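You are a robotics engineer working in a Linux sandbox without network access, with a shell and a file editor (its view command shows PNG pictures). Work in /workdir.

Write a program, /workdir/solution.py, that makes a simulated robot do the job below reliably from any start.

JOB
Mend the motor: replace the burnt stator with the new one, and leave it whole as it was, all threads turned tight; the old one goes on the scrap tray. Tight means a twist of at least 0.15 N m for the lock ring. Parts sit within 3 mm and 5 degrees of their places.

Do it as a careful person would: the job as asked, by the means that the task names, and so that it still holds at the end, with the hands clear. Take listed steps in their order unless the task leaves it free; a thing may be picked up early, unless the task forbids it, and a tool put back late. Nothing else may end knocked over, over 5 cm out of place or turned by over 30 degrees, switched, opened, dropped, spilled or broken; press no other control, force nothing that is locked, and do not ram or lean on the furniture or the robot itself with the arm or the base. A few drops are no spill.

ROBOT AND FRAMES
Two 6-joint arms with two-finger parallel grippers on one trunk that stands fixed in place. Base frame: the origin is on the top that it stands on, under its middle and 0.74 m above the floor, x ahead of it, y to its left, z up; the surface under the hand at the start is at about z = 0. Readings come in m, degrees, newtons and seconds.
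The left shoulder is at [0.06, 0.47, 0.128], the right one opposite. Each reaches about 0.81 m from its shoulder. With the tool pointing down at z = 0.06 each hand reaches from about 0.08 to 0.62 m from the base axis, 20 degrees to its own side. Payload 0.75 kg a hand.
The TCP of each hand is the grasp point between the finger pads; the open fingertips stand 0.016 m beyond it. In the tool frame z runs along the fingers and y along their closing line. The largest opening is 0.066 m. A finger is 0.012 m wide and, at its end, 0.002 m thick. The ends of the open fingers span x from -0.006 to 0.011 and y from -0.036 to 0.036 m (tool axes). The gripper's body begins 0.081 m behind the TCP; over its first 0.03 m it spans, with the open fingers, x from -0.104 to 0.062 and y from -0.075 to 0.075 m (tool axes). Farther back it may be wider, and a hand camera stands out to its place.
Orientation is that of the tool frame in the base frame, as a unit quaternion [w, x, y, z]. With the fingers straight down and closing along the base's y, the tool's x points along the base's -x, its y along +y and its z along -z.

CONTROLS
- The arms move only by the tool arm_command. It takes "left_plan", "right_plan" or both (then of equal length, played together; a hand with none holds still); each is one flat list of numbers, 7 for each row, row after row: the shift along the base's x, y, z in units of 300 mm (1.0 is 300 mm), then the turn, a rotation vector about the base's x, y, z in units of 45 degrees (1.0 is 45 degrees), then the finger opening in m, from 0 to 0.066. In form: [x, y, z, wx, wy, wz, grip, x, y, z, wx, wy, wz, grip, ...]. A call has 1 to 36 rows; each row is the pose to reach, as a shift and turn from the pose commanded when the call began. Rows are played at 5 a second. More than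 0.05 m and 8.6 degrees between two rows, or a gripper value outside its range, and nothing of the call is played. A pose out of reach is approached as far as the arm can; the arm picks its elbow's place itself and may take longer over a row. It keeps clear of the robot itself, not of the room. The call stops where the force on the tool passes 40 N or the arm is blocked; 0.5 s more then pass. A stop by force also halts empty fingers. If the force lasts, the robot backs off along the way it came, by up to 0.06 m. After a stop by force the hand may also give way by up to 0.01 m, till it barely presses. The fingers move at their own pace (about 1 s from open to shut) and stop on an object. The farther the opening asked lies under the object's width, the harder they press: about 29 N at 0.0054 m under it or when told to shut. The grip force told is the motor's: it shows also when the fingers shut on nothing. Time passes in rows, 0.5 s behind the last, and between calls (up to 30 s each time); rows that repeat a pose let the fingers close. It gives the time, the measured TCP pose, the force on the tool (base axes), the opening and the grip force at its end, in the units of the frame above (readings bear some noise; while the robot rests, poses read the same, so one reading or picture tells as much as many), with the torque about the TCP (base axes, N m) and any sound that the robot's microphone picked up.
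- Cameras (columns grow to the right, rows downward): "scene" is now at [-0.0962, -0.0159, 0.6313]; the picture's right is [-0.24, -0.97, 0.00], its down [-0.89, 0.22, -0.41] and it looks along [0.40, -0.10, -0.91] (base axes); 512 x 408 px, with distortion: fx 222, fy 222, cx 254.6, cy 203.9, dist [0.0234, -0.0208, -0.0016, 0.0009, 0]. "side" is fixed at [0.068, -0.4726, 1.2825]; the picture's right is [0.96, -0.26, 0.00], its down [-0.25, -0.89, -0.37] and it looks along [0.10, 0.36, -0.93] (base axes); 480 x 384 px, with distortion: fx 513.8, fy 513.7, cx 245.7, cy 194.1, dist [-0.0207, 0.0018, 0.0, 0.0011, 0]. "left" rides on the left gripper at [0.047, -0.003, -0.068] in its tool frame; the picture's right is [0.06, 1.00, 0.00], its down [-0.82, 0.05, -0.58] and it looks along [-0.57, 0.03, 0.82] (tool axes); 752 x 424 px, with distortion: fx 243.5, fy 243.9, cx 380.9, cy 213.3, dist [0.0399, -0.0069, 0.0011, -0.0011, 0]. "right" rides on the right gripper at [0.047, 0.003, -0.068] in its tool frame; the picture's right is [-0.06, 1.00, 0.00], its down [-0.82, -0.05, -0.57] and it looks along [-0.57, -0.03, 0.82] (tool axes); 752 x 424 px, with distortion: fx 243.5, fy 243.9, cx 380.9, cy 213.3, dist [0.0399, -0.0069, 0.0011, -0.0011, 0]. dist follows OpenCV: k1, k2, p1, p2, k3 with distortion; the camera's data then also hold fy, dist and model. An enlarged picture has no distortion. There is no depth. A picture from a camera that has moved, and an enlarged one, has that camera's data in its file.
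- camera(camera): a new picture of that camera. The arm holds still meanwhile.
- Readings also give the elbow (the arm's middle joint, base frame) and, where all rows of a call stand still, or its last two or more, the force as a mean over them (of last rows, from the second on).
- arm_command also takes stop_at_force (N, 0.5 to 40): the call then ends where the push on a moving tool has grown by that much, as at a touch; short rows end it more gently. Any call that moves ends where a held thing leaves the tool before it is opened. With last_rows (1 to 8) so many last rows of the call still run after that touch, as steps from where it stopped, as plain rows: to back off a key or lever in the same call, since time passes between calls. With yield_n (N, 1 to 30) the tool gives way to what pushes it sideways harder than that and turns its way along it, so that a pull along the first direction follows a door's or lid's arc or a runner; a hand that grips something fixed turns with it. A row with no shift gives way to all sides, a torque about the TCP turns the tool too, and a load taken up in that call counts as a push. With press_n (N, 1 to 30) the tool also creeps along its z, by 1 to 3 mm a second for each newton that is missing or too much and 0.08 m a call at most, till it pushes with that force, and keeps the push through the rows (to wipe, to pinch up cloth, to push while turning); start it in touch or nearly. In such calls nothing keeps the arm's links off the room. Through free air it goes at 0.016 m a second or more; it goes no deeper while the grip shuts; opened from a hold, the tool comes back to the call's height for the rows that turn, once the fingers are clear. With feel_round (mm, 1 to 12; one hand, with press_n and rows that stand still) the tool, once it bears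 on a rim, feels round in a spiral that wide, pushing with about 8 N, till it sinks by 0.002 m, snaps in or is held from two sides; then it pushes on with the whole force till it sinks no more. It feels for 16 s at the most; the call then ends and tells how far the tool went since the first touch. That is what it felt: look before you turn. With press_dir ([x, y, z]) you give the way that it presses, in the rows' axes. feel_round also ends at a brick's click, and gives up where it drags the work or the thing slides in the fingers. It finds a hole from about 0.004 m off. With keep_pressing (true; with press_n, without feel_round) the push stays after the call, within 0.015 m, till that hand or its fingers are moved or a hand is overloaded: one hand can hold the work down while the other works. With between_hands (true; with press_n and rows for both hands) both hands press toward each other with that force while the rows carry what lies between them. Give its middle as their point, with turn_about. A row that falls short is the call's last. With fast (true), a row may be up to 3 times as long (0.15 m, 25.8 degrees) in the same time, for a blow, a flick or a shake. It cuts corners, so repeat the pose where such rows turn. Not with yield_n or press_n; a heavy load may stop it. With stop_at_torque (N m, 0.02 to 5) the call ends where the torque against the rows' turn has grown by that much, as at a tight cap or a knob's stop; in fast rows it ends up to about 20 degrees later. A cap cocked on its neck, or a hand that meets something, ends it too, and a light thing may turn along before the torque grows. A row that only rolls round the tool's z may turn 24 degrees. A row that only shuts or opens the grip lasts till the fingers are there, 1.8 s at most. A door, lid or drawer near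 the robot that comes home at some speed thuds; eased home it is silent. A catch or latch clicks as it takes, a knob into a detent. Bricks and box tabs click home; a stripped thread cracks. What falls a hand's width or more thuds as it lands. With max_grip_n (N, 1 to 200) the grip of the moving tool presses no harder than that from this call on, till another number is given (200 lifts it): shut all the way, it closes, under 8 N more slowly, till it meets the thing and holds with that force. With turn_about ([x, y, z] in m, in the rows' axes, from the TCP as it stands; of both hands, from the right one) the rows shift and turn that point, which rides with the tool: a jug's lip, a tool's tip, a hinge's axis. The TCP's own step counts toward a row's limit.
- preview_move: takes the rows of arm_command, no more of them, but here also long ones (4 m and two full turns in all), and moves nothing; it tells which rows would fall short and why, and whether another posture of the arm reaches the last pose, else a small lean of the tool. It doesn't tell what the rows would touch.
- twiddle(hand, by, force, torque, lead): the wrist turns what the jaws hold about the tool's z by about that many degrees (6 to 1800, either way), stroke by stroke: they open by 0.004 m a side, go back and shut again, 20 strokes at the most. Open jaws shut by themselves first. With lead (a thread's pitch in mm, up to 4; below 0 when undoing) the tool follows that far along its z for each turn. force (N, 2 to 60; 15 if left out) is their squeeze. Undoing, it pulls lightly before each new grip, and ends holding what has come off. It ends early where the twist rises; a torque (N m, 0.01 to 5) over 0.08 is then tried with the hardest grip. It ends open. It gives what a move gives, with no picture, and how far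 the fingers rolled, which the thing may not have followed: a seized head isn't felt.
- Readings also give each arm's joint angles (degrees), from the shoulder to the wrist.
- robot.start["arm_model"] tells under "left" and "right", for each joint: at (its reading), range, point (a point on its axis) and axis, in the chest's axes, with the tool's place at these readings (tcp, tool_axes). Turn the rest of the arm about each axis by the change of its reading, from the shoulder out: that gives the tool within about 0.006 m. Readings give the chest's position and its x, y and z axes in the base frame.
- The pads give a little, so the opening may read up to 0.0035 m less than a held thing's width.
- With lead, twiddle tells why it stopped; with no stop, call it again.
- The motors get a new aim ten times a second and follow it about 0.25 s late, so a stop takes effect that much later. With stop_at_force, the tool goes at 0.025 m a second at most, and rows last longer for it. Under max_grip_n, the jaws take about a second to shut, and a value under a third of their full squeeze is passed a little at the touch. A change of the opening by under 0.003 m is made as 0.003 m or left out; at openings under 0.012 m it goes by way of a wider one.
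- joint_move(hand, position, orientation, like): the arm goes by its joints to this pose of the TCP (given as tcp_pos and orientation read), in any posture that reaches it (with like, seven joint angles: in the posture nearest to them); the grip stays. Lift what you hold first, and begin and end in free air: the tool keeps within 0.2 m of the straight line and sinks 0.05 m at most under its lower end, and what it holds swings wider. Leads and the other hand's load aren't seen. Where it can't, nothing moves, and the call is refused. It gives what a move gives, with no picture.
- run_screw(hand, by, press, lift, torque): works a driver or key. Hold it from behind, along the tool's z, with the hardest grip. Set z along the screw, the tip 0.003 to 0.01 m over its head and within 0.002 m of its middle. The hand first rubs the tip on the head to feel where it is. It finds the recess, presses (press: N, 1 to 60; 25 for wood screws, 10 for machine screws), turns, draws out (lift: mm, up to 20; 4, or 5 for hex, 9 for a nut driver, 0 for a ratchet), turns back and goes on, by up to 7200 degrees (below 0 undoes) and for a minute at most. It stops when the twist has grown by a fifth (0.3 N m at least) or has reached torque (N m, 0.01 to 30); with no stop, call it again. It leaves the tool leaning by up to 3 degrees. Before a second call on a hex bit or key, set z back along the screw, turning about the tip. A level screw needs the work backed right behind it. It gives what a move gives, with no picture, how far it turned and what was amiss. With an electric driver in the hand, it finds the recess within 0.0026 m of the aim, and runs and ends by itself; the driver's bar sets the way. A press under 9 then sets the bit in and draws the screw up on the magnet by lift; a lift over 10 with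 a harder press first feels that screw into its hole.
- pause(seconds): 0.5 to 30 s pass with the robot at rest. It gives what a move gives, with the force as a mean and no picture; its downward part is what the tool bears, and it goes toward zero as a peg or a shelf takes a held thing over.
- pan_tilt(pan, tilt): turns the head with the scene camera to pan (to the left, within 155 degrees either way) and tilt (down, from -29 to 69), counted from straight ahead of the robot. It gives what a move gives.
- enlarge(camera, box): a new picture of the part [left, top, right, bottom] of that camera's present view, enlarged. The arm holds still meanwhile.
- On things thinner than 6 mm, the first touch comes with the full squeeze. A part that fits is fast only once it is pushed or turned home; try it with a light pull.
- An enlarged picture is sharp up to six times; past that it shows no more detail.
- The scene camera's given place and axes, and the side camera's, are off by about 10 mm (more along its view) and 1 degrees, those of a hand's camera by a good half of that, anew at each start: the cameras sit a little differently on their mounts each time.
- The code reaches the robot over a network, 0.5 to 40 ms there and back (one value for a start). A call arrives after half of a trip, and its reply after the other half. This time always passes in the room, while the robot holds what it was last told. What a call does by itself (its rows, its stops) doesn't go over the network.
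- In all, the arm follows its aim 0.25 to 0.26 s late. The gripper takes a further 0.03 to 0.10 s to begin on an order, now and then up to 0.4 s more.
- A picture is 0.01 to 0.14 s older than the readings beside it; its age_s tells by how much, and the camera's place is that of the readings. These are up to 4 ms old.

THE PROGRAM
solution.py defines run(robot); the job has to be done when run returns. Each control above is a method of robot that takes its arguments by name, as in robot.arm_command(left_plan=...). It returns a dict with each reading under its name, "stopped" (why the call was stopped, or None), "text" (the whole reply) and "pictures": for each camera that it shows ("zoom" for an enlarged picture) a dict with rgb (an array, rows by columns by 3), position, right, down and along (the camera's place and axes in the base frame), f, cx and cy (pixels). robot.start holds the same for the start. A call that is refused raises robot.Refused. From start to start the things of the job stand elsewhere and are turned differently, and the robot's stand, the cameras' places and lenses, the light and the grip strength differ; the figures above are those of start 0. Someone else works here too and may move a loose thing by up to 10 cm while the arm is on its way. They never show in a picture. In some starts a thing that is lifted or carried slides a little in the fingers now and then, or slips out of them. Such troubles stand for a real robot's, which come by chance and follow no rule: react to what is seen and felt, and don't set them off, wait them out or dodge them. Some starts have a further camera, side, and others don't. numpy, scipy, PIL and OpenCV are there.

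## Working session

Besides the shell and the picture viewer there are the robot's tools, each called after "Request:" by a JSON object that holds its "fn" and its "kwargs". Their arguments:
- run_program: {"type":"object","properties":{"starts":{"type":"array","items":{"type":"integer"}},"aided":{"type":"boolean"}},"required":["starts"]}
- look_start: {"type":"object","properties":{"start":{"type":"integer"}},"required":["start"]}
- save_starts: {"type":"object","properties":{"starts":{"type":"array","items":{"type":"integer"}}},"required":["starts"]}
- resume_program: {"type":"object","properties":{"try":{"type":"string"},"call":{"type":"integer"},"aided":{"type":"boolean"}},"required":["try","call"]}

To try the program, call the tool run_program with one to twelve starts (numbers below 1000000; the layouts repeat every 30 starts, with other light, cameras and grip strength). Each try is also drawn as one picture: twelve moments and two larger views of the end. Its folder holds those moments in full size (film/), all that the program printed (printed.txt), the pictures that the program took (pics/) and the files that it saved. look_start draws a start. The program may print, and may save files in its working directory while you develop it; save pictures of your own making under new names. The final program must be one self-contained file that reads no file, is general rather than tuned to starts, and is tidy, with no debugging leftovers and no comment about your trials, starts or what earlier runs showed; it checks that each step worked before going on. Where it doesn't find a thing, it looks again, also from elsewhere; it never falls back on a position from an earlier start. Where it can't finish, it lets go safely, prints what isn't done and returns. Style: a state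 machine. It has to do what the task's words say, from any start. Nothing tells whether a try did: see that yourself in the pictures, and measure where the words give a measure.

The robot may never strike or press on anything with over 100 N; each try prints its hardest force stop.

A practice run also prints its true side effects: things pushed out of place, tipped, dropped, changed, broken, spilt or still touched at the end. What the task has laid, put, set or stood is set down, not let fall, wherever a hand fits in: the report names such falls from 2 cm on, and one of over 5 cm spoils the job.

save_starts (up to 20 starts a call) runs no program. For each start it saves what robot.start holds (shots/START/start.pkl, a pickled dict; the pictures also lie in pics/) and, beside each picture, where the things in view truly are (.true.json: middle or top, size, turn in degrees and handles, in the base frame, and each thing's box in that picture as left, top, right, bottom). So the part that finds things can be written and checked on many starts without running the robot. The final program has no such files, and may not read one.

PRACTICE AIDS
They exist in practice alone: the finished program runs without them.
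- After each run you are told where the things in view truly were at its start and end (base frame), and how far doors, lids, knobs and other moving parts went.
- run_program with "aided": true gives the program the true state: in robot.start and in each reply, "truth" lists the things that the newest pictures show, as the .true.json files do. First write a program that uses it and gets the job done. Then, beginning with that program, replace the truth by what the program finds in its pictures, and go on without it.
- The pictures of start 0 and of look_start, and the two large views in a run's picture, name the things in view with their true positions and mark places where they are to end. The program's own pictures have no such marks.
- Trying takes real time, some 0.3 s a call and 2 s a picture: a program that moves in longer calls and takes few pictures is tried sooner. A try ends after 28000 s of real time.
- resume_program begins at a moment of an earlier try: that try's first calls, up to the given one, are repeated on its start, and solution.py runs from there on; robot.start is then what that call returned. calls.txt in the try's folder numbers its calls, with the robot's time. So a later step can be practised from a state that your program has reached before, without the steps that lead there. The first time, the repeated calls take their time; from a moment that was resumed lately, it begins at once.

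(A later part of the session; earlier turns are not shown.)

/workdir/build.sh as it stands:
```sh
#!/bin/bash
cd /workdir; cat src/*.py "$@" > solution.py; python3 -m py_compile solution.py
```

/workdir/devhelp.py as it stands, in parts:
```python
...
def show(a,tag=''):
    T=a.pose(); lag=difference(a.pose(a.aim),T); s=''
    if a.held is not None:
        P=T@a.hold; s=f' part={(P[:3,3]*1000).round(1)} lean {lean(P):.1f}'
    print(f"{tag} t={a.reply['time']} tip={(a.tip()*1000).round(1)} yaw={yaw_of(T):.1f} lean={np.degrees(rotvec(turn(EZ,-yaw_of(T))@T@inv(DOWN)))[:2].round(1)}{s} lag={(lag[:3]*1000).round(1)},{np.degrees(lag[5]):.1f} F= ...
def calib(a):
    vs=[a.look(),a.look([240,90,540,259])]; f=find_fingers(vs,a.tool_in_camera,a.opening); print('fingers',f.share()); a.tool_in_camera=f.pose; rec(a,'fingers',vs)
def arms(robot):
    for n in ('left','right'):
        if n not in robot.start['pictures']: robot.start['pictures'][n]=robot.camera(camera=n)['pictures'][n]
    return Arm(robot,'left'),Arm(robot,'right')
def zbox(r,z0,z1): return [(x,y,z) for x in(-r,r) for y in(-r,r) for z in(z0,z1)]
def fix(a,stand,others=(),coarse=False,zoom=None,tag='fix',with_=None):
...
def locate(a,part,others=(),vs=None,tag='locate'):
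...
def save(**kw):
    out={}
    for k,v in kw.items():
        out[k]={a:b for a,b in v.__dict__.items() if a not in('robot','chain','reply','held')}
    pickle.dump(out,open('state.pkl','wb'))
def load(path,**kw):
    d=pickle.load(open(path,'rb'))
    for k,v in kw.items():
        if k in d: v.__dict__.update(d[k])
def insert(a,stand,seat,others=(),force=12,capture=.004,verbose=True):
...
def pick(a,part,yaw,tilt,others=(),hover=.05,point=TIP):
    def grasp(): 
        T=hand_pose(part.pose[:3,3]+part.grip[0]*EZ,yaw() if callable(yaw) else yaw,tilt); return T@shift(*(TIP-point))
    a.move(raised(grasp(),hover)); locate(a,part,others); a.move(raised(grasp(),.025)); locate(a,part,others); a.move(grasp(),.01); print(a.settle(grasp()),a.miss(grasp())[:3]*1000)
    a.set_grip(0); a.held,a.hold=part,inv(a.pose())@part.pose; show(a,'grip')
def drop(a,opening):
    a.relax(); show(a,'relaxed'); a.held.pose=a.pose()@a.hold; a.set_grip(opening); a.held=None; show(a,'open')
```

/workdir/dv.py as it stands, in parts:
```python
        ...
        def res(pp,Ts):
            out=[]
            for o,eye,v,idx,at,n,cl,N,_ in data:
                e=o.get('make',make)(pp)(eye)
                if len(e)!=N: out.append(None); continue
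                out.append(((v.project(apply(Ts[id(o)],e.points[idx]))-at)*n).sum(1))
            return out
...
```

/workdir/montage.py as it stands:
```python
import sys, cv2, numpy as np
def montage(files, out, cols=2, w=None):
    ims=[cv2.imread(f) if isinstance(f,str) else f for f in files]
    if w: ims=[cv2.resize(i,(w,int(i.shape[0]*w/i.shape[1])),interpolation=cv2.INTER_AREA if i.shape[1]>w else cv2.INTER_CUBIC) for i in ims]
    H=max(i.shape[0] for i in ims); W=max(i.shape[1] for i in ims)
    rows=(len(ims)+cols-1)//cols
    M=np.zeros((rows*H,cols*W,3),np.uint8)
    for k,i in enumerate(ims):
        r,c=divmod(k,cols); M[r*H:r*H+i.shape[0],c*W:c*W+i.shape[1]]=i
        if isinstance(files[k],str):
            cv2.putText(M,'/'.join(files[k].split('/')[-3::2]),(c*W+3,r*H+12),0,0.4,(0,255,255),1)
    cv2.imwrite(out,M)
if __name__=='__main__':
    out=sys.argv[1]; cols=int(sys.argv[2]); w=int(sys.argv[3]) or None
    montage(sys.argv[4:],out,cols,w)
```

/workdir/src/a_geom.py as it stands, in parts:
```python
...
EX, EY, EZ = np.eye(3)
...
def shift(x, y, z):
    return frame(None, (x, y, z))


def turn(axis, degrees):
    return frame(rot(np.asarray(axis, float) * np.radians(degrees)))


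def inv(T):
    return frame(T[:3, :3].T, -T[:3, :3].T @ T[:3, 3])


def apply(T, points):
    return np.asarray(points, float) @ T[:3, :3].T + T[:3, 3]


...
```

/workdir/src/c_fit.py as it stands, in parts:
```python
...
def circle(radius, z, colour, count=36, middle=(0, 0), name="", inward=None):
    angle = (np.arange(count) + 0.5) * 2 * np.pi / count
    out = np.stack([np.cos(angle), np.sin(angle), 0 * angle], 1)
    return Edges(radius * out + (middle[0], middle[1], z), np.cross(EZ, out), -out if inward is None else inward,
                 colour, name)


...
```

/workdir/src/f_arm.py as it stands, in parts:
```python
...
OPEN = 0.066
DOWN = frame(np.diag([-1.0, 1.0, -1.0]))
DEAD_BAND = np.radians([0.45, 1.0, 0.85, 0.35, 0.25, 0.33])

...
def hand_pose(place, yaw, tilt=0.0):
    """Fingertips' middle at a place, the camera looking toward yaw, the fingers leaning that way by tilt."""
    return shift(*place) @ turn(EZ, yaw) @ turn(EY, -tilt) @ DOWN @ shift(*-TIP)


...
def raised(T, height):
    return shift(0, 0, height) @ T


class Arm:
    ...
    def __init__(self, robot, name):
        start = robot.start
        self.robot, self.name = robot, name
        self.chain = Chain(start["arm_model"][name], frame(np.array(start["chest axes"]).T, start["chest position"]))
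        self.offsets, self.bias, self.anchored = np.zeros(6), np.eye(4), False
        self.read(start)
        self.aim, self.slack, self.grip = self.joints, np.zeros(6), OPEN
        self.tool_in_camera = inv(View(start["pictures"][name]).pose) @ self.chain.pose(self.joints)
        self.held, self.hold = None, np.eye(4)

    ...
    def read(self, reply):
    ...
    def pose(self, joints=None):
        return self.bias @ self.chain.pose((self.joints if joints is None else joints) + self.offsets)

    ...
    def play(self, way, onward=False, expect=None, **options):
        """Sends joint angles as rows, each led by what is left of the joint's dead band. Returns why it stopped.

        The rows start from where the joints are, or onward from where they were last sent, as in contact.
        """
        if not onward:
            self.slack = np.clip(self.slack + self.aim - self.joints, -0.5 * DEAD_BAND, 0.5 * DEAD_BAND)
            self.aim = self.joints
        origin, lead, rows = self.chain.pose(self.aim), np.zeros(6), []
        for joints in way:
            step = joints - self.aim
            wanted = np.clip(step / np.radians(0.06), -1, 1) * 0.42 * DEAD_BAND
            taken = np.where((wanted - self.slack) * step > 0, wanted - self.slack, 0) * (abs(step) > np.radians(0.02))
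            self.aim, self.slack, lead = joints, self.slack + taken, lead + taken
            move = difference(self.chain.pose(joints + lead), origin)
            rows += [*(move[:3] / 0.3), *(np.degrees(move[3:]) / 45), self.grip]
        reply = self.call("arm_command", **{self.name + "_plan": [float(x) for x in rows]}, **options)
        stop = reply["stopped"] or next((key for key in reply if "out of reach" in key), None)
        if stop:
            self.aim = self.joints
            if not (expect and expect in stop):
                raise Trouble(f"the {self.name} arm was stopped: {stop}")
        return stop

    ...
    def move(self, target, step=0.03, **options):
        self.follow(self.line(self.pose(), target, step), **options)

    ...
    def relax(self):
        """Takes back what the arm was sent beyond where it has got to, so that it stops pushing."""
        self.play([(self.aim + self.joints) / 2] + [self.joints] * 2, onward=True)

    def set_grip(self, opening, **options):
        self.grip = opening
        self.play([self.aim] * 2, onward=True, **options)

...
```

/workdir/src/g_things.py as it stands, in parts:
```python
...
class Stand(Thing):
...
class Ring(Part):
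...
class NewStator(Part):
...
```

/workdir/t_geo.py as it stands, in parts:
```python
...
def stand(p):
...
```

Request:
{"fn": "run_program", "kwargs": {"starts": [19,2], "aided": true}}

```text
start 19: the program ran to its end; ended at 364 s after 303 calls; force stops 0; side effects: none; picture: runs/022_start19/film.png
truly, at the start (base frame, m): thrust stand middle [0.227, -0.067, 0.043], turned -73.0 degrees; new stator middle [0.285, 0.229, 0.012], turned -95.0 degrees; lock ring middle [0.227, -0.067, 0.08], turned -73.0 degrees; propeller rotor middle [0.227, -0.067, 0.087], turned -73.0 degrees; wire guard middle [0.227, -0.067, 0.085], turned -73.0 degrees; burnt stator middle [0.227, -0.067, 0.069], turned -73.0 degrees; scrap tray top [0.293, -0.324, 0.004], turned -94.0 degrees; motor leaflet middle [0.503, -0.083, 0.133], turned -96.0 degrees; spares tray middle [0.285, 0.229, 0.007], turned -95.0 degrees; scrap tray middle [0.293, -0.324, 0.014], turned -94.0 degrees
truly, at the end (base frame, m): thrust stand middle [0.227, -0.067, 0.043], turned -73.0 degrees; new stator middle [0.285, 0.229, 0.012], turned -95.0 degrees; lock ring middle [0.227, -0.067, 0.08], turned -73.0 degrees; propeller rotor middle [0.227, -0.067, 0.087], turned -73.0 degrees; wire guard middle [0.227, -0.067, 0.085], turned -73.0 degrees; scrap tray top [0.293, -0.324, 0.004], turned -94.0 degrees; scrap tray middle [0.293, -0.324, 0.014], turned -94.0 degrees; spares tray middle [0.285, 0.229, 0.007], turned -95.0 degrees; motor leaflet middle [0.503, -0.083, 0.133], turned -96.0 degrees
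time: 363.7
left_tcp_pos: [0.3803, 0.4717, 0.2411]
left_orientation: [0.0, 0.001, 1.0, -0.011]
left_ft_force: [-0.9, 0.2, 0.1]
left_torque: [-0.02, 0.0, 0.02]
left_grip_width: 0.0661
left_grip_force: 0.0
left_joint angles: [-1.1, -7.3, 0.0, 95.9, 1.3, 91.6, -1.2]
left_elbow: [0.0809, 0.47, 0.4331]
right_tcp_pos: [0.3795, -0.4703, 0.2317]
right_orientation: [-0.011, 0.0, 1.0, 0.005]
right_ft_force: [-0.5, 0.8, -3.3]
right_torque: [-0.08, -0.08, -0.06]
right_grip_width: 0.0661
right_grip_force: 0.0
right_joint angles: [-0.5, -6.7, 0.0, 97.0, 0.6, 91.1, -0.5]
right_elbow: [0.084, -0.4698, 0.4331]
right joints allow a turn about the tool's z of: [170.0, -170.0]
chest position: [0.0001, 0.0001, 0.1282]
chest axes: [[1.0, 0.0, 0.0], [0.0, 1.0, 0.0], [0.0, 0.0, 1.0]]
head pan, tilt: [-6.7, 62.3]

start 2: the program ran to its end; ended at 365 s after 303 calls; force stops 0; side effects: none; picture: runs/022_start2/film.png
truly, at the start (base frame, m): thrust stand middle [0.26, 0.059, 0.043], turned -76.0 degrees; new stator middle [0.365, 0.297, 0.012], turned -54.0 degrees; lock ring middle [0.26, 0.059, 0.08], turned -76.0 degrees; propeller rotor middle [0.26, 0.059, 0.087], turned -76.0 degrees; wire guard middle [0.26, 0.059, 0.085], turned -76.0 degrees; burnt stator middle [0.26, 0.059, 0.069], turned -76.0 degrees; scrap tray top [0.313, -0.227, 0.004], turned -74.0 degrees; scrap tray middle [0.313, -0.227, 0.014], turned -74.0 degrees; motor leaflet middle [0.566, -0.033, 0.133], turned -96.0 degrees; spares tray middle [0.365, 0.297, 0.007], turned -54.0 degrees
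truly, at the end (base frame, m): thrust stand middle [0.26, 0.059, 0.043], turned -76.0 degrees; new stator middle [0.365, 0.297, 0.012], turned -54.0 degrees; lock ring middle [0.26, 0.059, 0.08], turned -76.0 degrees; propeller rotor middle [0.26, 0.059, 0.087], turned -76.0 degrees; wire guard middle [0.26, 0.059, 0.085], turned -76.0 degrees; burnt stator middle [0.26, 0.059, 0.069], turned -76.0 degrees; scrap tray top [0.313, -0.227, 0.004], turned -74.0 degrees; spares tray middle [0.365, 0.297, 0.007], turned -54.0 degrees; scrap tray middle [0.313, -0.227, 0.014], turned -74.0 degrees
time: 364.8
left_tcp_pos: [0.3805, 0.4707, 0.2362]
left_orientation: [-0.003, -0.001, 1.0, -0.007]
left_ft_force: [-0.6, -1.1, 0.1]
left_torque: [0.02, 0.01, 0.02]
left_grip_width: 0.0659
left_grip_force: 0.1
left_joint angles: [-0.6, -7.2, 0.0, 96.6, 0.8, 90.9, -0.5]
left_elbow: [0.082, 0.4699, 0.433]
right_tcp_pos: [0.3805, -0.4701, 0.2354]
right_orientation: [-0.008, 0.004, 1.0, 0.01]
right_ft_force: [-2.3, 0.2, -4.1]
right_torque: [-0.06, -0.06, -0.07]
right_grip_width: 0.0659
right_grip_force: 0.0
right_joint angles: [-0.8, -6.8, 0.0, 96.3, 1.2, 91.4, -0.4]
right_elbow: [0.0842, -0.47, 0.4328]
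right joints allow a turn about the tool's z of: [170.0, -170.0]
chest position: [-0.0001, -0.0, 0.1281]
chest axes: [[1.0, 0.0, 0.0], [0.0, 1.0, 0.0], [0.0, 0.0, 1.0]]
head pan, tilt: [-2.3, 59.5]
```

```bash
cd /workdir; cat > t_servo2.py <<'EOF'
from dv import *
im=np.full((4*260,6*300,3),255,np.uint8); row=0
for run in ('022_start19','022_start2'):
    D=pickle.load(open(f'runs/{run}/servo.pkl','rb'))
    for h in ('left','right'):
        for tag in range(4):
            d=[x for x in D if x['h']==h and x['tag']==tag]
            off=np.degrees([x['cmd']-x['q'] for x in d]); tau=np.array([-x['J'].T@np.r_[x['F'],x['T']] for x in d])
            s=f'{run} {h} {tag} '
            for j in range(6):
                k,b=np.polyfit(tau[:,j],off[:,j],1); res=off[:,j]-k*tau[:,j]-b
                s+=f'| k{k:5.2f} b{b:5.2f} r{res.std():.2f} tau{tau[:,j].min():5.2f}{tau[:,j].max():5.2f} '
                for t,o in zip(tau[:,j],off[:,j]):
                    sc=[40,35,50,120,200,500][j]
                    cv2.circle(im,(int(j*300+150+t*sc),int(row*260+130-o*120)),2,[(255,0,0),(0,160,0),(0,0,255),(0,0,0)][tag],-1)
            print(s)
        row+=1
cv2.imwrite('v/a.png',im)
EOF
python3 t_servo2.py
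```

```text
022_start19 left 0 | k 0.58 b 0.49 r0.16 tau-0.48 0.27 | k 0.01 b 0.44 r0.38 tau-1.03 0.50 | k 0.24 b 0.47 r0.16 tau-2.11 2.05 | k 0.29 b-0.77 r0.11 tau-0.29 0.22 | k 0.03 b-0.90 r0.11 tau-1.07 1.32 | k 1.04 b 0.44 r0.17 tau-0.11 0.07 
022_start19 left 1 | k 0.33 b 0.88 r0.21 tau-0.47 0.44 | k-0.24 b-0.63 r0.42 tau-1.02 0.33 | k 0.23 b 1.33 r0.13 tau-2.28 2.14 | k 0.16 b-1.45 r0.08 tau-0.34 0.27 | k 0.01 b-2.18 r0.12 tau-1.31 1.40 | k 2.70 b 0.65 r0.13 tau-0.11 0.11 
022_start19 left 2 | k 0.47 b 0.45 r0.19 tau-0.38 0.61 | k-0.12 b-0.17 r0.43 tau-1.67 0.91 | k 0.07 b-0.10 r0.19 tau-2.70 2.83 | k 0.34 b-1.34 r0.12 tau-0.28 0.26 | k 0.09 b-0.57 r0.18 tau-1.96 2.15 | k 0.71 b 0.84 r0.14 tau-0.14 0.12 
022_start19 left 3 | k 0.60 b 0.14 r0.16 tau-0.42 0.48 | k 0.10 b 1.60 r0.30 tau-0.60 0.78 | k 0.22 b-0.64 r0.17 tau-1.98 1.88 | k 0.39 b 0.21 r0.11 tau-0.19 0.32 | k 0.12 b-0.49 r0.15 tau-1.03 1.02 | k 0.97 b 0.02 r0.12 tau-0.10 0.12 
022_start19 right 0 | k 0.57 b 0.44 r0.20 tau-0.34 0.41 | k 0.17 b 0.42 r0.35 tau-0.93 0.31 | k 0.28 b-0.27 r0.24 tau-2.31 1.95 | k 0.26 b-0.54 r0.11 tau-0.35 0.32 | k-0.08 b-0.13 r0.16 tau-1.13 1.06 | k 1.92 b 0.38 r0.19 tau-0.08 0.08 
022_start19 right 1 | k 0.47 b 0.49 r0.16 tau-0.41 0.71 | k 0.30 b-0.40 r0.28 tau-1.18 0.88 | k 0.26 b 0.33 r0.16 tau-2.44 1.61 | k 0.29 b-1.04 r0.12 tau-0.25 0.36 | k-0.08 b-1.15 r0.13 tau-1.38 0.69 | k 1.23 b 0.41 r0.15 tau-0.13 0.07 
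022_start19 right 2 | k 0.26 b 0.26 r0.14 tau-0.67 0.59 | k 0.33 b-0.36 r0.37 tau-1.87 1.09 | k 0.07 b-0.53 r0.30 tau-2.89 2.41 | k 0.13 b-0.93 r0.12 tau-0.27 0.27 | k 0.07 b-0.02 r0.24 tau-1.96 1.76 | k-0.22 b 0.49 r0.15 tau-0.06 0.12 
022_start19 right 3 | k 0.66 b 0.08 r0.16 tau-0.28 0.41 | k 0.35 b 0.77 r0.26 tau-0.91 0.77 | k 0.23 b-0.81 r0.19 tau-1.95 2.14 | k 0.56 b 0.26 r0.14 tau-0.14 0.16 | k-0.06 b 0.09 r0.18 tau-1.13 1.13 | k 0.96 b-0.21 r0.21 tau-0.12 0.08 
022_start2 left 0 | k 0.56 b 0.31 r0.18 tau-0.40 0.55 | k-0.09 b 0.09 r0.29 tau-0.96 0.48 | k 0.20 b-0.02 r0.17 tau-1.97 1.94 | k 0.16 b-0.44 r0.13 tau-0.33 0.36 | k 0.09 b-0.30 r0.11 tau-1.07 1.09 | k 1.47 b 0.23 r0.16 tau-0.10 0.10 
022_start2 left 1 | k 0.41 b 0.67 r0.18 tau-0.57 0.42 | k-0.17 b-0.75 r0.46 tau-0.92 0.55 | k 0.24 b 0.64 r0.12 tau-2.47 2.42 | k 0.33 b-1.17 r0.07 tau-0.37 0.26 | k 0.01 b-1.30 r0.13 tau-1.26 1.52 | k 2.55 b 0.68 r0.16 tau-0.11 0.10 
022_start2 left 2 | k 0.27 b 0.33 r0.20 tau-0.61 0.83 | k 0.03 b-0.44 r0.44 tau-2.12 1.40 | k 0.10 b-0.49 r0.18 tau-2.92 2.68 | k 0.39 b-1.01 r0.14 tau-0.18 0.32 | k 0.08 b-0.03 r0.16 tau-2.01 1.98 | k 1.52 b 0.63 r0.14 tau-0.06 0.09 
022_start2 left 3 | k 0.79 b 0.01 r0.22 tau-0.49 0.40 | k 0.10 b 0.81 r0.31 tau-0.71 0.60 | k 0.20 b-0.75 r0.14 tau-2.13 2.09 | k 0.04 b 0.23 r0.17 tau-0.24 0.22 | k 0.01 b 0.04 r0.14 tau-1.07 1.08 | k 2.23 b-0.09 r0.25 tau-0.09 0.09 
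022_start2 right 0 | k 0.39 b 0.60 r0.14 tau-0.43 0.44 | k 0.08 b 0.43 r0.37 tau-0.83 0.39 | k 0.30 b 0.45 r0.12 tau-1.98 1.80 | k 0.39 b-0.71 r0.10 tau-0.41 0.28 | k-0.05 b-0.73 r0.09 tau-1.04 0.99 | k 2.66 b 0.47 r0.15 tau-0.10 0.09 
022_start2 right 1 | k 0.19 b 0.68 r0.15 tau-0.51 0.40 | k 0.27 b-0.38 r0.27 tau-0.87 1.15 | k 0.23 b 1.16 r0.15 tau-2.30 1.43 | k 0.30 b-1.30 r0.10 tau-0.28 0.23 | k 0.05 b-1.83 r0.12 tau-1.36 0.54 | k 2.89 b 0.65 r0.14 tau-0.10 0.12 
022_start2 right 2 | k 0.18 b 0.47 r0.13 tau-0.50 0.71 | k 0.26 b-0.39 r0.40 tau-1.93 2.00 | k 0.13 b-0.09 r0.23 tau-2.15 2.61 | k 0.20 b-1.30 r0.15 tau-0.15 0.37 | k 0.08 b-0.45 r0.12 tau-1.27 1.87 | k 2.32 b 0.75 r0.15 tau-0.09 0.13 
022_start2 right 3 | k 0.81 b-0.05 r0.18 tau-0.31 0.31 | k 0.26 b 1.28 r0.28 tau-1.19 0.70 | k 0.21 b-0.73 r0.16 tau-1.99 2.26 | k 0.42 b 0.33 r0.14 tau-0.23 0.22 | k 0.06 b-0.29 r0.09 tau-1.02 1.34 | k 1.15 b-0.33 r0.15 tau-0.11 0.09 
```

View /workdir/v/a.png

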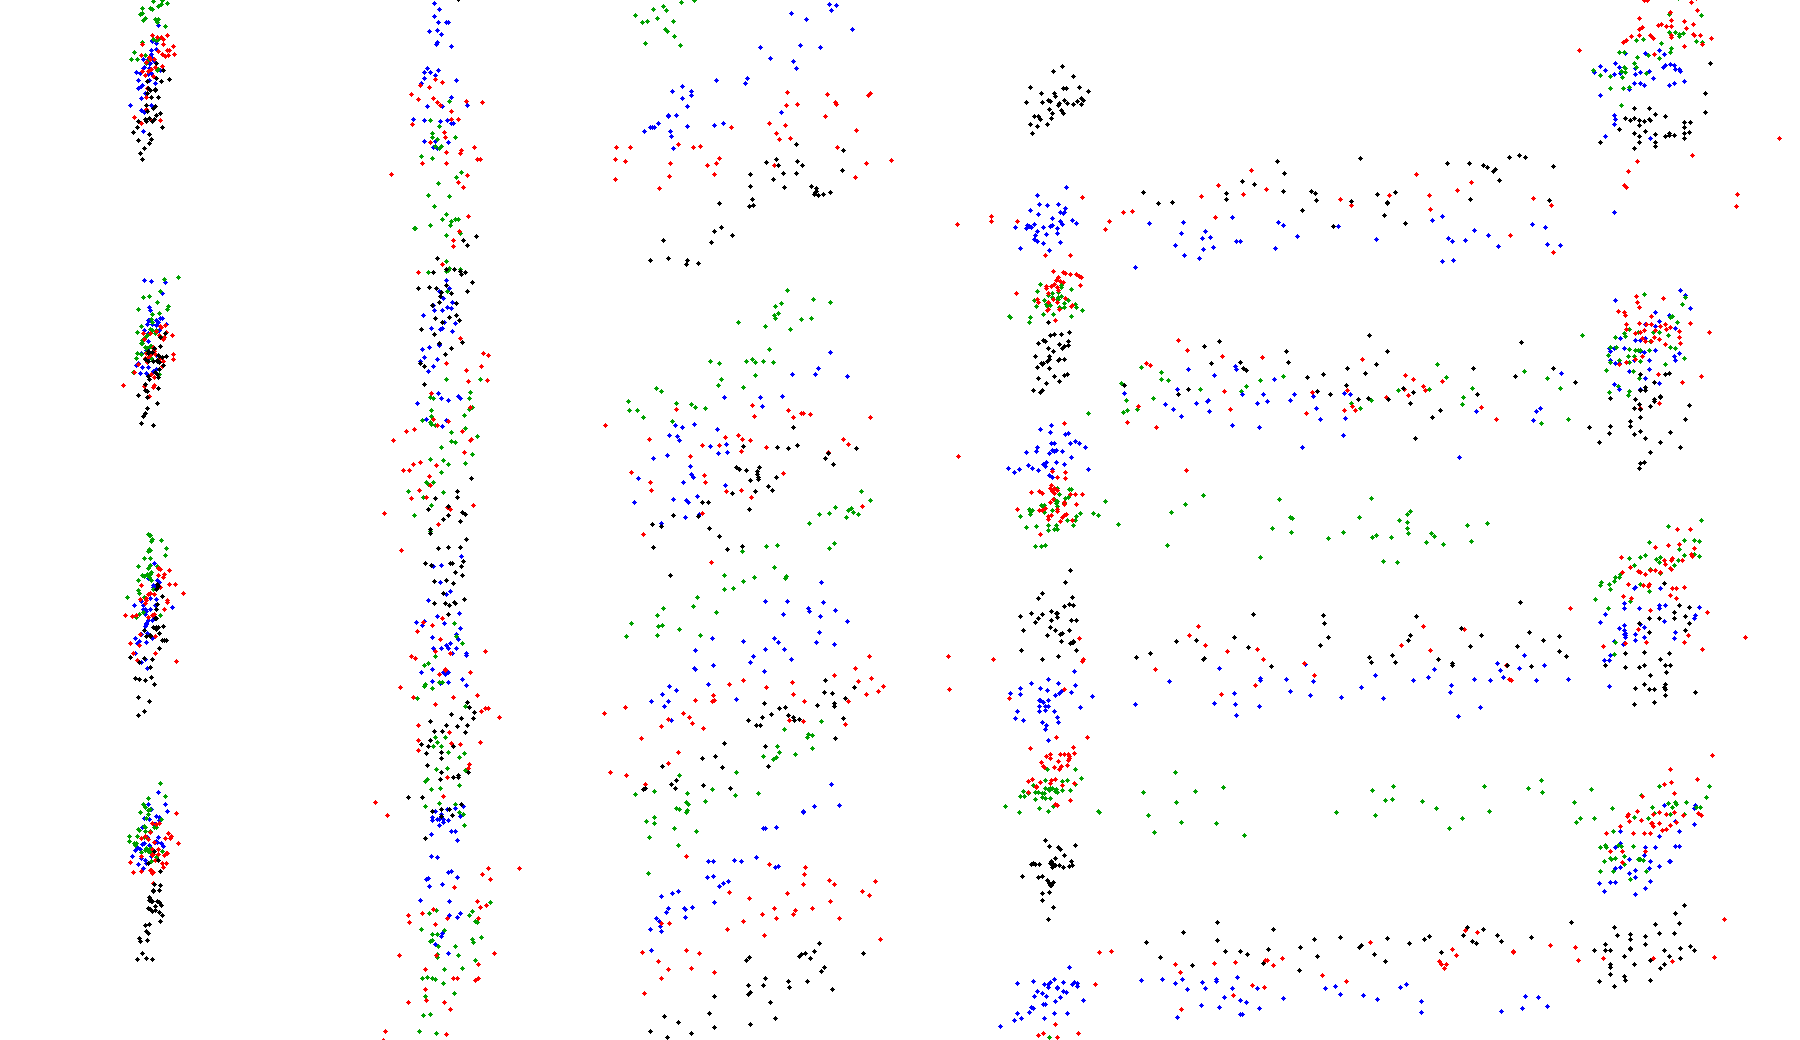

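```bash
cd /workdir; cat > t_servo2.py <<'EOF'
from dv import *
G=[]
for run in ('022_start19','022_start2'):
    D=pickle.load(open(f'runs/{run}/servo.pkl','rb'))
    for h in ('left','right'):
        for tag in range(4):
            d=[x for x in D if x['h']==h and x['tag']==tag]
            off=np.degrees([x['cmd']-x['q'] for x in d]); W=np.array([np.r_[x['F'],x['T']] for x in d]); J=d[0]['J']
            off-=off.mean(0); W=W-W.mean(0)
            B=np.linalg.lstsq(W,off,rcond=None)[0]; res=off-W@B
            tv=-W[:,:3]@J[:3]; 
            print(run,h,tag,'sd',off.std(0).round(2),'res',(res.std(0)*np.sqrt(36/29)).round(2),'corr Jv',np.array([np.corrcoef(tv[:,j],off[:,j])[0,1] for j in range(5)]).round(2))
            G.append((off,W,J,np.degrees([x['q'] for x in d]),np.degrees([x['cmd'] for x in d])))
off,W,J,q,c=G[0]
print(np.linalg.lstsq(off,W,rcond=None)[0].T.round(2)); print((-np.linalg.inv(J.T)).round(2))
im=np.full((6*170,1800,3),255,np.uint8)
for g,(off,W,J,q,c) in enumerate([G[0],G[2],G[5]]):
    for j in range(6):
        m=(c-q)[:,j].mean()
        for arr,col in ((q[:,j]-q[:,j].mean(),(0,0,255)),(c[:,j]-m-q[:,j].mean(),(0,0,0))):
            pts=np.stack([g*600+10+np.arange(36)*16,j*170+85-arr/np.degrees(DEAD_BAND[j])*38],1).astype(np.int32); cv2.polylines(im,[pts],False,col,1,cv2.LINE_AA)
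            for p in pts: cv2.circle(im,tuple(p),2,col,-1)
cv2.imwrite('v/a.png',im)
EOF
python3 t_servo2.py
```

```text
022_start19 left 0 sd [0.19 0.38 0.35 0.12 0.11 0.18] res [0.16 0.2  0.15 0.11 0.12 0.18] corr Jv [ 0.58 -0.01  0.88  0.24  0.2 ]
022_start19 left 1 sd [0.22 0.43 0.36 0.08 0.12 0.21] res [0.14 0.15 0.12 0.07 0.13 0.14] corr Jv [ 0.34 -0.17  0.93  0.24  0.08]
022_start19 left 2 sd [0.22 0.44 0.23 0.12 0.21 0.15] res [0.21 0.16 0.19 0.11 0.17 0.15] corr Jv [ 0.5  -0.19  0.53  0.16  0.53]
022_start19 left 3 sd [0.2  0.3  0.29 0.12 0.16 0.13] res [0.13 0.13 0.14 0.07 0.14 0.11] corr Jv [0.68 0.17 0.8  0.41 0.46]
022_start19 right 0 sd [0.22 0.35 0.39 0.12 0.17 0.21] res [0.14 0.16 0.24 0.1  0.16 0.2 ] corr Jv [ 0.57  0.11  0.78  0.26 -0.24]
022_start19 right 1 sd [0.2  0.33 0.33 0.13 0.14 0.16] res [0.17 0.15 0.12 0.1  0.12 0.14] corr Jv [ 0.59  0.5   0.86  0.25 -0.33]
022_start19 right 2 sd [0.16 0.45 0.31 0.12 0.25 0.15] res [0.15 0.2  0.27 0.12 0.21 0.14] corr Jv [0.42 0.57 0.29 0.04 0.29]
022_start19 right 3 sd [0.2  0.3  0.29 0.15 0.19 0.21] res [0.13 0.14 0.15 0.15 0.17 0.18] corr Jv [ 0.52  0.5   0.75  0.37 -0.15]
022_start2 left 0 sd [0.21 0.29 0.29 0.13 0.13 0.18] res [0.17 0.18 0.14 0.14 0.12 0.14] corr Jv [ 0.57 -0.12  0.81  0.17  0.39]
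022_start2 left 1 sd [0.2  0.47 0.38 0.08 0.13 0.23] res [0.17 0.15 0.1  0.06 0.12 0.16] corr Jv [ 0.46 -0.08  0.94  0.6   0.08]
022_start2 left 2 sd [0.22 0.44 0.25 0.14 0.19 0.16] res [0.21 0.2  0.16 0.15 0.15 0.13] corr Jv [0.4  0.06 0.67 0.35 0.52]
022_start2 left 3 sd [0.28 0.32 0.28 0.17 0.14 0.27] res [0.17 0.12 0.12 0.18 0.13 0.25] corr Jv [ 0.63  0.14  0.85 -0.01  0.08]
022_start2 right 0 sd [0.16 0.37 0.34 0.12 0.1  0.21] res [0.12 0.17 0.11 0.09 0.09 0.12] corr Jv [ 0.52  0.04  0.93  0.54 -0.33]
022_start2 right 1 sd [0.16 0.31 0.31 0.1  0.12 0.23] res [0.15 0.19 0.11 0.09 0.1  0.13] corr Jv [0.31 0.53 0.86 0.32 0.27]
022_start2 right 2 sd [0.14 0.47 0.29 0.15 0.15 0.19] res [0.14 0.18 0.18 0.16 0.11 0.14] corr Jv [0.38 0.54 0.61 0.19 0.53]
022_start2 right 3 sd [0.22 0.31 0.29 0.14 0.1  0.16] res [0.12 0.14 0.1  0.1  0.09 0.15] corr Jv [0.4  0.42 0.83 0.16 0.42]
[[-1.85 -4.69  4.67  1.64  8.22 -2.93]
 [ 4.71  2.45 -3.43  2.02 -6.29  1.  ]
 [-2.54  0.35  6.34  1.61  4.24 -0.13]
 [-0.13  0.09  0.07 -0.04  0.05  0.08]
 [ 0.01 -0.05 -0.01 -0.11  0.14 -0.09]
 [-0.04  0.01  0.01 -0.35  0.05 -0.22]]
[[ 1.96 -2.67  2.61 -0.01  0.05  1.96]
 [ 2.8   1.88 -1.83 -0.01 -0.07  2.79]
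 [-0.   -0.08  3.41 -0.   -3.33 -0.03]
 [-0.56 -0.38  0.37  0.82 -0.57 -0.54]
 [ 0.39 -0.53  0.52 -0.58 -0.81  0.37]
 [-0.    0.01 -0.01  0.    0.01 -1.  ]]
```

View /workdir/v/a.png

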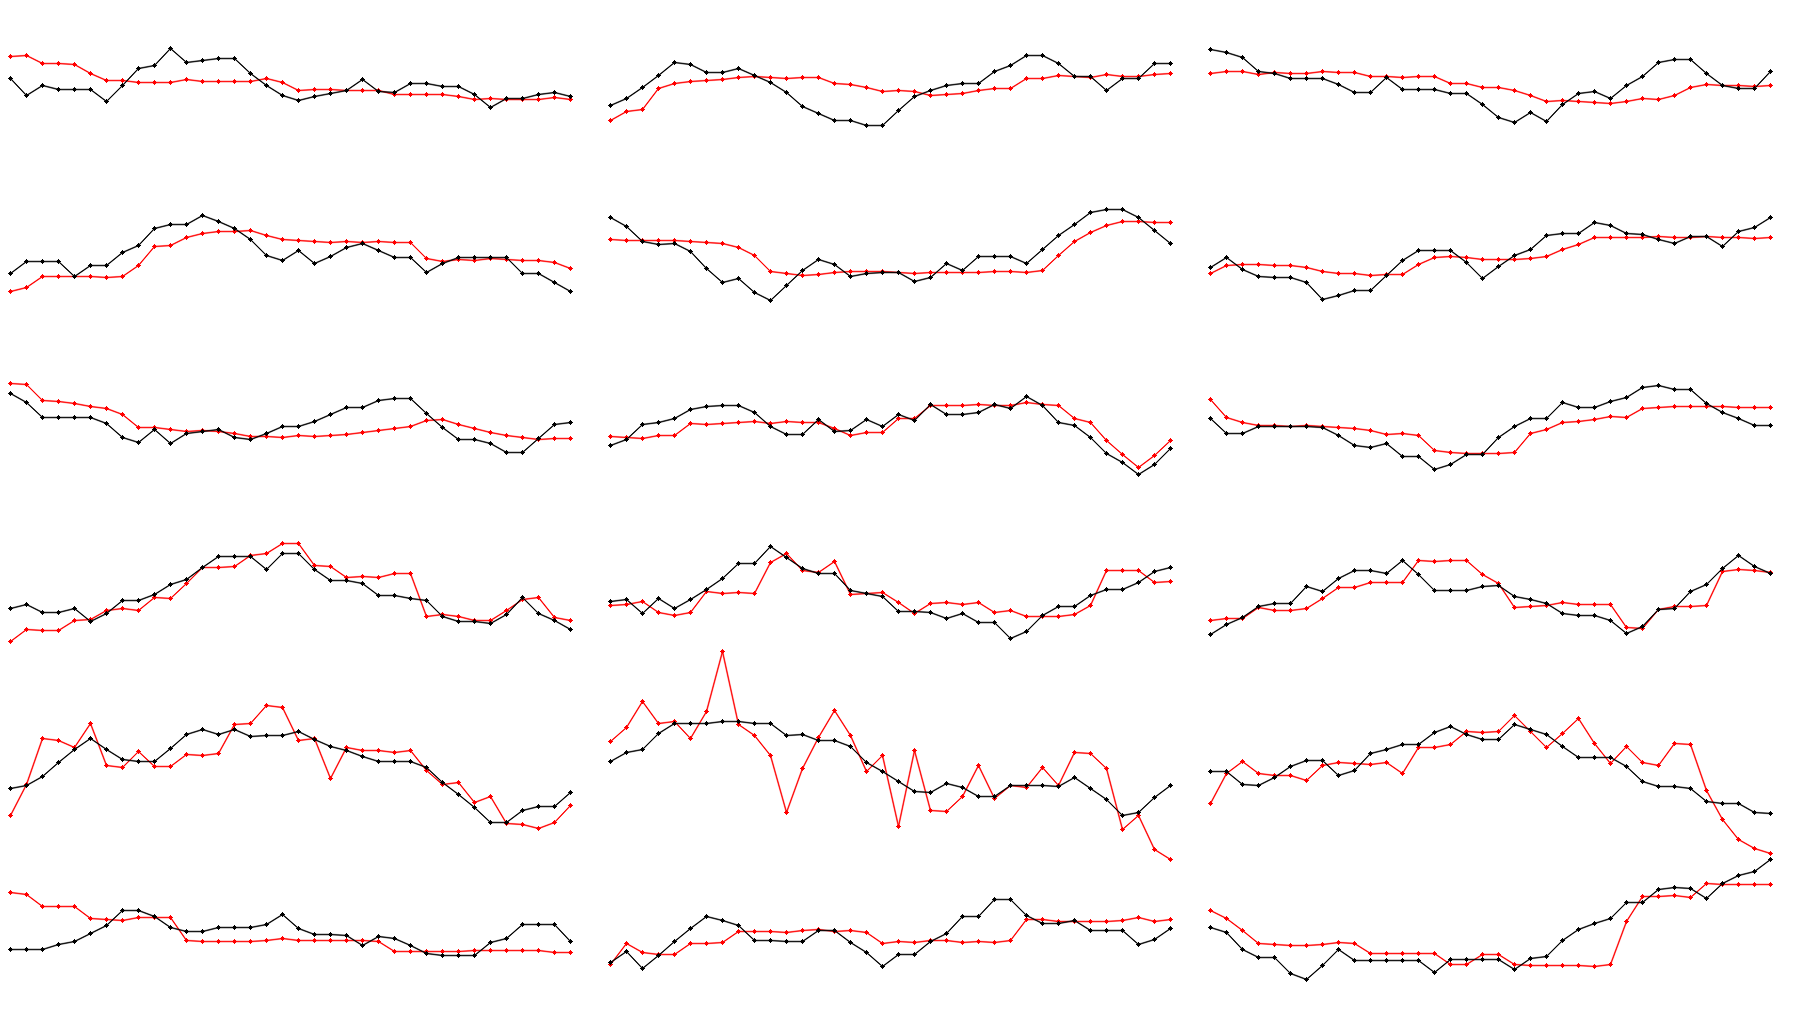

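```bash
cd /workdir; cat >> t_servo2.py <<'EOF'
print()
for g,(off,W,J,q,c) in enumerate(G):
    dc=np.diff(c,axis=0); dq=np.diff(q,axis=0)
    X=np.c_[off[1:,[1,2]],dc[:,[1,2,4]],off[:-1,4],np.ones(35)]
    b=np.linalg.lstsq(X,off[1:,4],rcond=None)[0]; print(g,b.round(2),(off[1:,4]-X@b).std().round(2),off[:,4].std().round(2))
off,W,J,q,c=G[2]
print(np.c_[np.diff(c,axis=0),np.diff(q,axis=0),W[1:,:3]].round(2))
EOF
python3 t_servo2.py | tail -54
```

```text
 [ 0.39 -0.53  0.52 -0.58 -0.81  0.37]
 [-0.    0.01 -0.01  0.    0.01 -1.  ]]

0 [-0.03 -0.03  0.09  0.11  0.19  0.4  -0.  ] 0.1 0.11
1 [ 0.01 -0.1   0.05  0.22  0.18  0.51 -0.  ] 0.09 0.12
2 [-0.33 -0.65  0.25  0.46  0.37  0.05  0.01] 0.15 0.21
3 [-0.07 -0.1   0.11  0.23  0.05  0.52  0.  ] 0.12 0.16
4 [ 0.35  0.04 -0.23  0.21  0.26  0.4   0.01] 0.11 0.17
5 [ 0.06 -0.16  0.03  0.05  0.63  0.39  0.  ] 0.08 0.14
6 [ 0.17 -0.69  0.29  0.6   0.1  -0.28  0.01] 0.15 0.25
7 [ 0.12 -0.27  0.29  0.46  1.41  0.18 -0.02] 0.11 0.19
8 [0.03 0.08 0.08 0.13 0.27 0.48 0.01] 0.09 0.13
9 [ 0.09  0.16  0.3  -0.12 -0.26  0.04  0.01] 0.1 0.13
10 [ 0.09 -0.04 -0.02  0.23  0.4   0.36  0.  ] 0.16 0.19
11 [ 0.12 -0.02  0.03  0.06  0.36  0.18 -0.  ] 0.12 0.14
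12 [ 0.05 -0.05  0.12  0.14  0.57  0.32  0.01] 0.05 0.1
13 [ 0.13  0.08  0.1  -0.01  0.31  0.43 -0.  ] 0.07 0.12
14 [ 0.03 -0.18 -0.07  0.28  0.04  0.25  0.  ] 0.13 0.15
15 [-0.08 -0.    0.05  0.06  0.04  0.38 -0.  ] 0.09 0.1
[[ 0.07 -0.22  0.12  0.03  0.06  0.1   0.12 -0.01 -0.02  0.    0.09  0.18 -1.14  4.3  -1.29]
 [ 0.14 -0.39  0.33 -0.14  0.02 -0.15  0.02  0.   -0.02  0.03  0.17 -0.07  1.36 -3.5   0.81]
 [ 0.13 -0.07  0.06  0.14  0.1   0.11  0.24 -0.01  0.06 -0.1  -0.14 -0.02  1.76 -3.8   2.71]
 [ 0.16  0.01  0.08 -0.09  0.06  0.12  0.06 -0.    0.   -0.03  0.01 -0.    1.56 -3.3   2.41]
 [-0.02 -0.21  0.21  0.09 -0.    0.11  0.03 -0.01  0.28  0.03 -0.11  0.1   2.26 -5.3   1.51]
 [-0.1  -0.43  0.06  0.09 -0.    0.11  0.01 -0.03 -0.02  0.19  0.18 -0.    2.56 -8.5   2.21]
 [ 0.   -0.39  0.03  0.1   0.02 -0.03  0.02 -0.04  0.02 -0.02  0.4   0.01  1.66 -5.   -0.49]
 [ 0.05  0.12 -0.    0.14  0.   -0.05  0.02 -0.1   0.02  0.   -0.48  0.1   2.26 -9.1   2.11]
 [-0.08 -0.37 -0.15  0.   -0.01 -0.13  0.   -0.22  0.02 -0.01 -0.07  0.    2.36 -5.9   0.91]
 [-0.08 -0.21 -0.3   0.15  0.   -0.   -0.01 -0.42 -0.04  0.29 -0.13 -0.    1.56 -6.4   1.71]
 [-0.12  0.4  -0.2  -0.1  -0.08 -0.01 -0.01 -0.04  0.05  0.08 -0.38 -0.01  1.76 -7.1   2.41]
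 [-0.16  0.41 -0.   -0.1   0.01 -0.    0.01 -0.04 -0.02 -0.16  0.29  0.01 -1.44  3.2  -0.89]
 [-0.09  0.27  0.35 -0.05 -0.04  0.1   0.    0.01  0.   -0.02  0.2   0.01 -0.04  1.2   1.91]
 [-0.08 -0.12 -0.26  0.   -0.   -0.   -0.06  0.06 -0.14  0.1   0.18 -0.01 -3.24  8.6  -3.59]
 [-0.   -0.31  0.   -0.15 -0.03 -0.11 -0.01  0.02 -0.17 -0.3  -0.16  0.    0.06 -0.   -1.19]
 [-0.07  0.08  0.26 -0.03 -0.11 -0.09 -0.04  0.    0.07  0.   -0.24 -0.02 -0.14 -1.4   0.81]
 [-0.    0.02 -0.17 -0.03 -0.05 -0.12 -0.05 -0.01  0.01  0.01  0.1  -0.09 -0.74 -1.7   1.21]
 [ 0.18  0.    0.29 -0.13 -0.07  0.11  0.01 -0.02  0.32 -0.08 -0.46  0.02  1.46 -6.2   2.81]
 [ 0.17 -0.24 -0.15 -0.   -0.07 -0.   -0.01 -0.01 -0.01 -0.1   0.5  -0.02 -2.04  5.9  -4.29]
 [ 0.07  0.1   0.36 -0.01 -0.01  0.12 -0.05  0.01  0.3   0.09 -0.4   0.02  0.16 -1.9   0.11]
 [ 0.06  0.37 -0.22 -0.05  0.06  0.07  0.01  0.   -0.    0.   -0.01  0.    0.76 -1.2   0.71]
 [ 0.03 -0.19  0.    0.04 -0.03  0.14  0.01 -0.   -0.   -0.02  0.1  -0.02 -0.64  2.9  -1.59]
 [ 0.    0.36  0.04 -0.08 -0.06  0.    0.04  0.01  0.01  0.02  0.21  0.01 -3.04  8.4  -3.29]
 [ 0.14 -0.    0.19 -0.   -0.    0.15  0.01  0.02 -0.   -0.09 -0.22 -0.01 -0.04 -1.5   1.51]
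 [ 0.08 -0.   -0.09 -0.15  0.08  0.   -0.    0.01 -0.02  0.02  0.08  0.01 -1.54  4.6  -1.59]
 [ 0.11 -0.17  0.26  0.07  0.   -0.14  0.12 -0.03  0.07 -0.06 -0.01  0.18  0.66  0.1   0.71]
 [-0.    0.37 -0.2   0.14 -0.   -0.07  0.01  0.06 -0.03 -0.    0.13  0.   -1.94  6.1  -1.49]
 [-0.09  0.35 -0.38  0.08 -0.01 -0.    0.03  0.39 -0.02 -0.   -0.12 -0.01 -1.34  6.6  -1.89]
 [-0.16  0.31 -0.07 -0.    0.06  0.02 -0.    0.37 -0.3   0.02  0.22  0.   -3.04  8.7  -3.49]
 [-0.    0.3  -0.25  0.11 -0.08 -0.09 -0.02  0.22 -0.09  0.09 -0.   -0.01 -3.04  9.3  -2.89]
 [-0.16  0.09 -0.37  0.06 -0.07 -0.    0.03  0.2  -0.4   0.32 -0.1   0.   -2.04  6.   -1.69]
 [ 0.14  0.   -0.2   0.   -0.1   0.   -0.03  0.11 -0.3  -0.   -0.4   0.01 -1.44  3.4  -0.19]
 [-0.   -0.23 -0.27  0.06  0.02 -0.12  0.01 -0.01 -0.31  0.    0.09  0.02 -1.44  2.6  -0.39]
 [ 0.17 -0.34  0.22  0.1   0.1   0.05  0.03 -0.03  0.27 -0.11 -0.22 -0.03  3.46 -7.3   2.61]
 [ 0.   -0.34  0.37  0.04  0.08  0.09  0.01  0.    0.34  0.01 -0.07  0.01  3.76 -9.3   2.91]]
```

```bash
cd /workdir; cat > t_servo3.py <<'EOF'
from dv import *
from scipy.optimize import minimize
G=[]
for run in ('022_start19','022_start2'):
    D=pickle.load(open(f'runs/{run}/servo.pkl','rb'))
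    for h in ('left','right'):
        for tag in range(4):
            d=[x for x in D if x['h']==h and x['tag']==tag]
            G.append((np.diff(np.degrees([x['cmd'] for x in d]),axis=0),np.diff(np.degrees([x['q'] for x in d]),axis=0)))
C=np.array([g[0] for g in G]); Q=np.array([g[1] for g in G])
def sim(p,j,sel=slice(None)):
    h,x,cr,clipk,e=p; dc,dq=C[sel,:,j],Q[sel,:,j]; s=np.zeros(len(dc)); E=[]
    for t in range(dc.shape[1]):
        u=s+dc[:,t]; pred=np.sign(u)*np.maximum(abs(u)-h,0); pred=pred+cr*(u-pred); E.append(dq[:,t]-pred)
        s=np.clip(u-dq[:,t],-h*clipk,h*clipk); w=np.clip(abs(dq[:,t])/x,0,1); s=(1-w)*s+w*np.sign(dq[:,t])*h*e
    return np.array(E)[4:]
for j in range(6):
    h0=np.degrees(DEAD_BAND[j])*.42
    print(j,'rms dq',Q[:,:,j].std().round(3),'old',sim([h0,1e9,0,.5/.42,1],j).std().round(3),end=' ')
    r=minimize(lambda p:sim(p,j).std(),[h0,.3,.05,1.2,1],method='Nelder-Mead'); print('fit',r.x.round(2),round(r.fun,3),end=' ')
    r=minimize(lambda p:sim([p[0],p[0]*1.,0,1.2,1],j).std(),[h0],method='Nelder-Mead'); print('simple',r.x.round(2),round(r.fun,3),'by pose',[minimize(lambda p:sim([p[0],p[0],0,1.2,1],j,slice(k,None,4)).std(),[h0],method='Nelder-Mead').x[0].round(2) for k in range(4)])
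EOF
python3 t_servo3.py
```

```text
0 rms dq 0.063 old 0.075 fit [0.38 0.14 0.1  0.91 0.83] 0.044 simple [0.36] 0.051 by pose [np.float64(0.24), np.float64(0.44), np.float64(0.31), np.float64(0.37)]
1 rms dq 0.133 old 0.126 fit [0.61 0.15 0.12 0.67 0.81] 0.083 simple [0.61] 0.096 by pose [np.float64(0.44), np.float64(0.67), np.float64(0.75), np.float64(0.43)]
2 rms dq 0.129 old 0.118 fit [0.48 0.29 0.14 0.84 0.71] 0.093 simple [0.36] 0.101 by pose [np.float64(0.5), np.float64(0.36), np.float64(0.34), np.float64(0.71)]
3 rms dq 0.099 old 0.096 fit [ 0.25  0.29  0.28  1.83 -0.09] 0.088 simple [0.06] 0.101 by pose [np.float64(0.14), np.float64(0.08), np.float64(0.15), np.float64(0.14)]
4 rms dq 0.168 old 0.156 fit [ 0.13  5.27  0.2   1.62 -3.05] 0.148 simple [0.14] 0.168 by pose [np.float64(0.23), np.float64(0.1), np.float64(0.12), np.float64(0.2)]
5 rms dq 0.09 old 0.094 fit [0.72 0.25 0.16 0.55 0.13] 0.079 simple [0.54] 0.083 by pose [np.float64(0.25), np.float64(0.2), np.float64(0.19), np.float64(0.04)]
```

```bash
cd /workdir; python3 - <<'EOF'
s=open('/workdir/src/f_arm.py').read()
s=s.replace("DEAD_BAND = np.radians([0.45, 1.0, 0.85, 0.35, 0.25, 0.33])","SLACK = np.radians([0.27, 0.47, 0.37, 0.13, 0.09, 0.16])    # how far a joint's aim leads before it moves")
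s=s.replace('''            self.slack = np.clip(self.slack + self.aim - self.joints, -0.5 * DEAD_BAND, 0.5 * DEAD_BAND)
            self.aim = self.joints
''','''            stuck = np.clip(1 - np.sign(self.slack) * (self.joints - self.before) / np.radians(0.15), 0, 1)
            self.slack = np.clip(self.slack + stuck * (self.aim - self.joints), -SLACK, SLACK)
            self.aim = self.before = self.joints
''')
s=s.replace("wanted = np.clip(step / np.radians(0.06), -1, 1) * 0.42 * DEAD_BAND","wanted = np.clip(step / np.radians(0.06), -1, 1) * SLACK")
s=s.replace("self.aim, self.slack, self.grip = self.joints, np.zeros(6), OPEN","self.aim, self.before, self.slack, self.grip = self.joints, self.joints, np.zeros(6), OPEN")
s=s.replace('''            self.aim = self.joints
            if not (expect''','''            self.aim, self.slack = self.joints, np.zeros(6)
            if not (expect''')
open('/workdir/src/f_arm.py','w').write(s)
s=open('/workdir/devhelp.py').read()
s=s.replace("a.move(raised(grasp(),.025)); locate(a,part,others);","a.set_grip(part.grip[1]+.014); a.move(raised(grasp(),.025)); locate(a,part,others);")
open('/workdir/devhelp.py','w').write(s)
EOF
cat > e.py <<'EOF'


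def run(robot):
    a,r=arms(robot); stand=Stand(); part=NewStator(); load('/workdir/runs/018_start19/state.pkl',left=a,stand=stand,spare=part); a.read(robot.start); a.aim=a.joints; a.held=part
    S=stand.pose; c=S[:3,3]
    a.hold=inv(a.pose())@shift(*apply(a.pose()@a.hold,(0,0,0)))@turn(EZ,-73)
    fix(a,stand,zoom=zbox(.025,.05,.12))
    for k in range(4):
        assert insert(a,stand,raised(S,part.seat),force=8)
        if k<3: a.relax(); a.move(raised(a.pose(),.045),.005)
    drop(a,.045); a.move(raised(a.pose(),.05),.01); a.set_grip(OPEN); vs=fix(a,stand,[part],zoom=zbox(.025,.05,.09)); part.pose=raised(S,part.seat); locate(a,part,vs=vs)
    a.move(hand_pose((.29,.365,.2),-25))
    l=a; a=r; a.read(l.reply); a.aim=a.joints
    a.move(hand_pose(c+.13*EZ,62)); calib(a); fix(a,stand,[part],coarse=True); fix(a,stand,[part])
    ring=Ring(); ring.pose=shift(.279,-.052,.012); P=np.array([.002,0,.016])
    a.move(hand_pose(ring.pose[:3,3]+.11*EZ,107)); pick(a,ring,107,0,point=P)
    a.move(raised(a.pose(),.1),.01); a.hold=a.hold@turn(EZ,107+73)
    seat=raised(S,ring.seat)@turn(EZ,150+73+73)
    a.move(raised(seat,.03)@inv(a.hold)); show(a,'over')
    save(left=l,right=a,stand=stand,spare=part,ring=ring)
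    print(insert(a,stand,seat,[part],force=7)); show(a,'on'); fix(a,stand,[part],zoom=zbox(.025,.05,.1)); show(a,'on')
    save(left=l,right=a,stand=stand,spare=part,ring=ring)
EOF
./build.sh devhelp.py e.py
```

```text
(no output)
```

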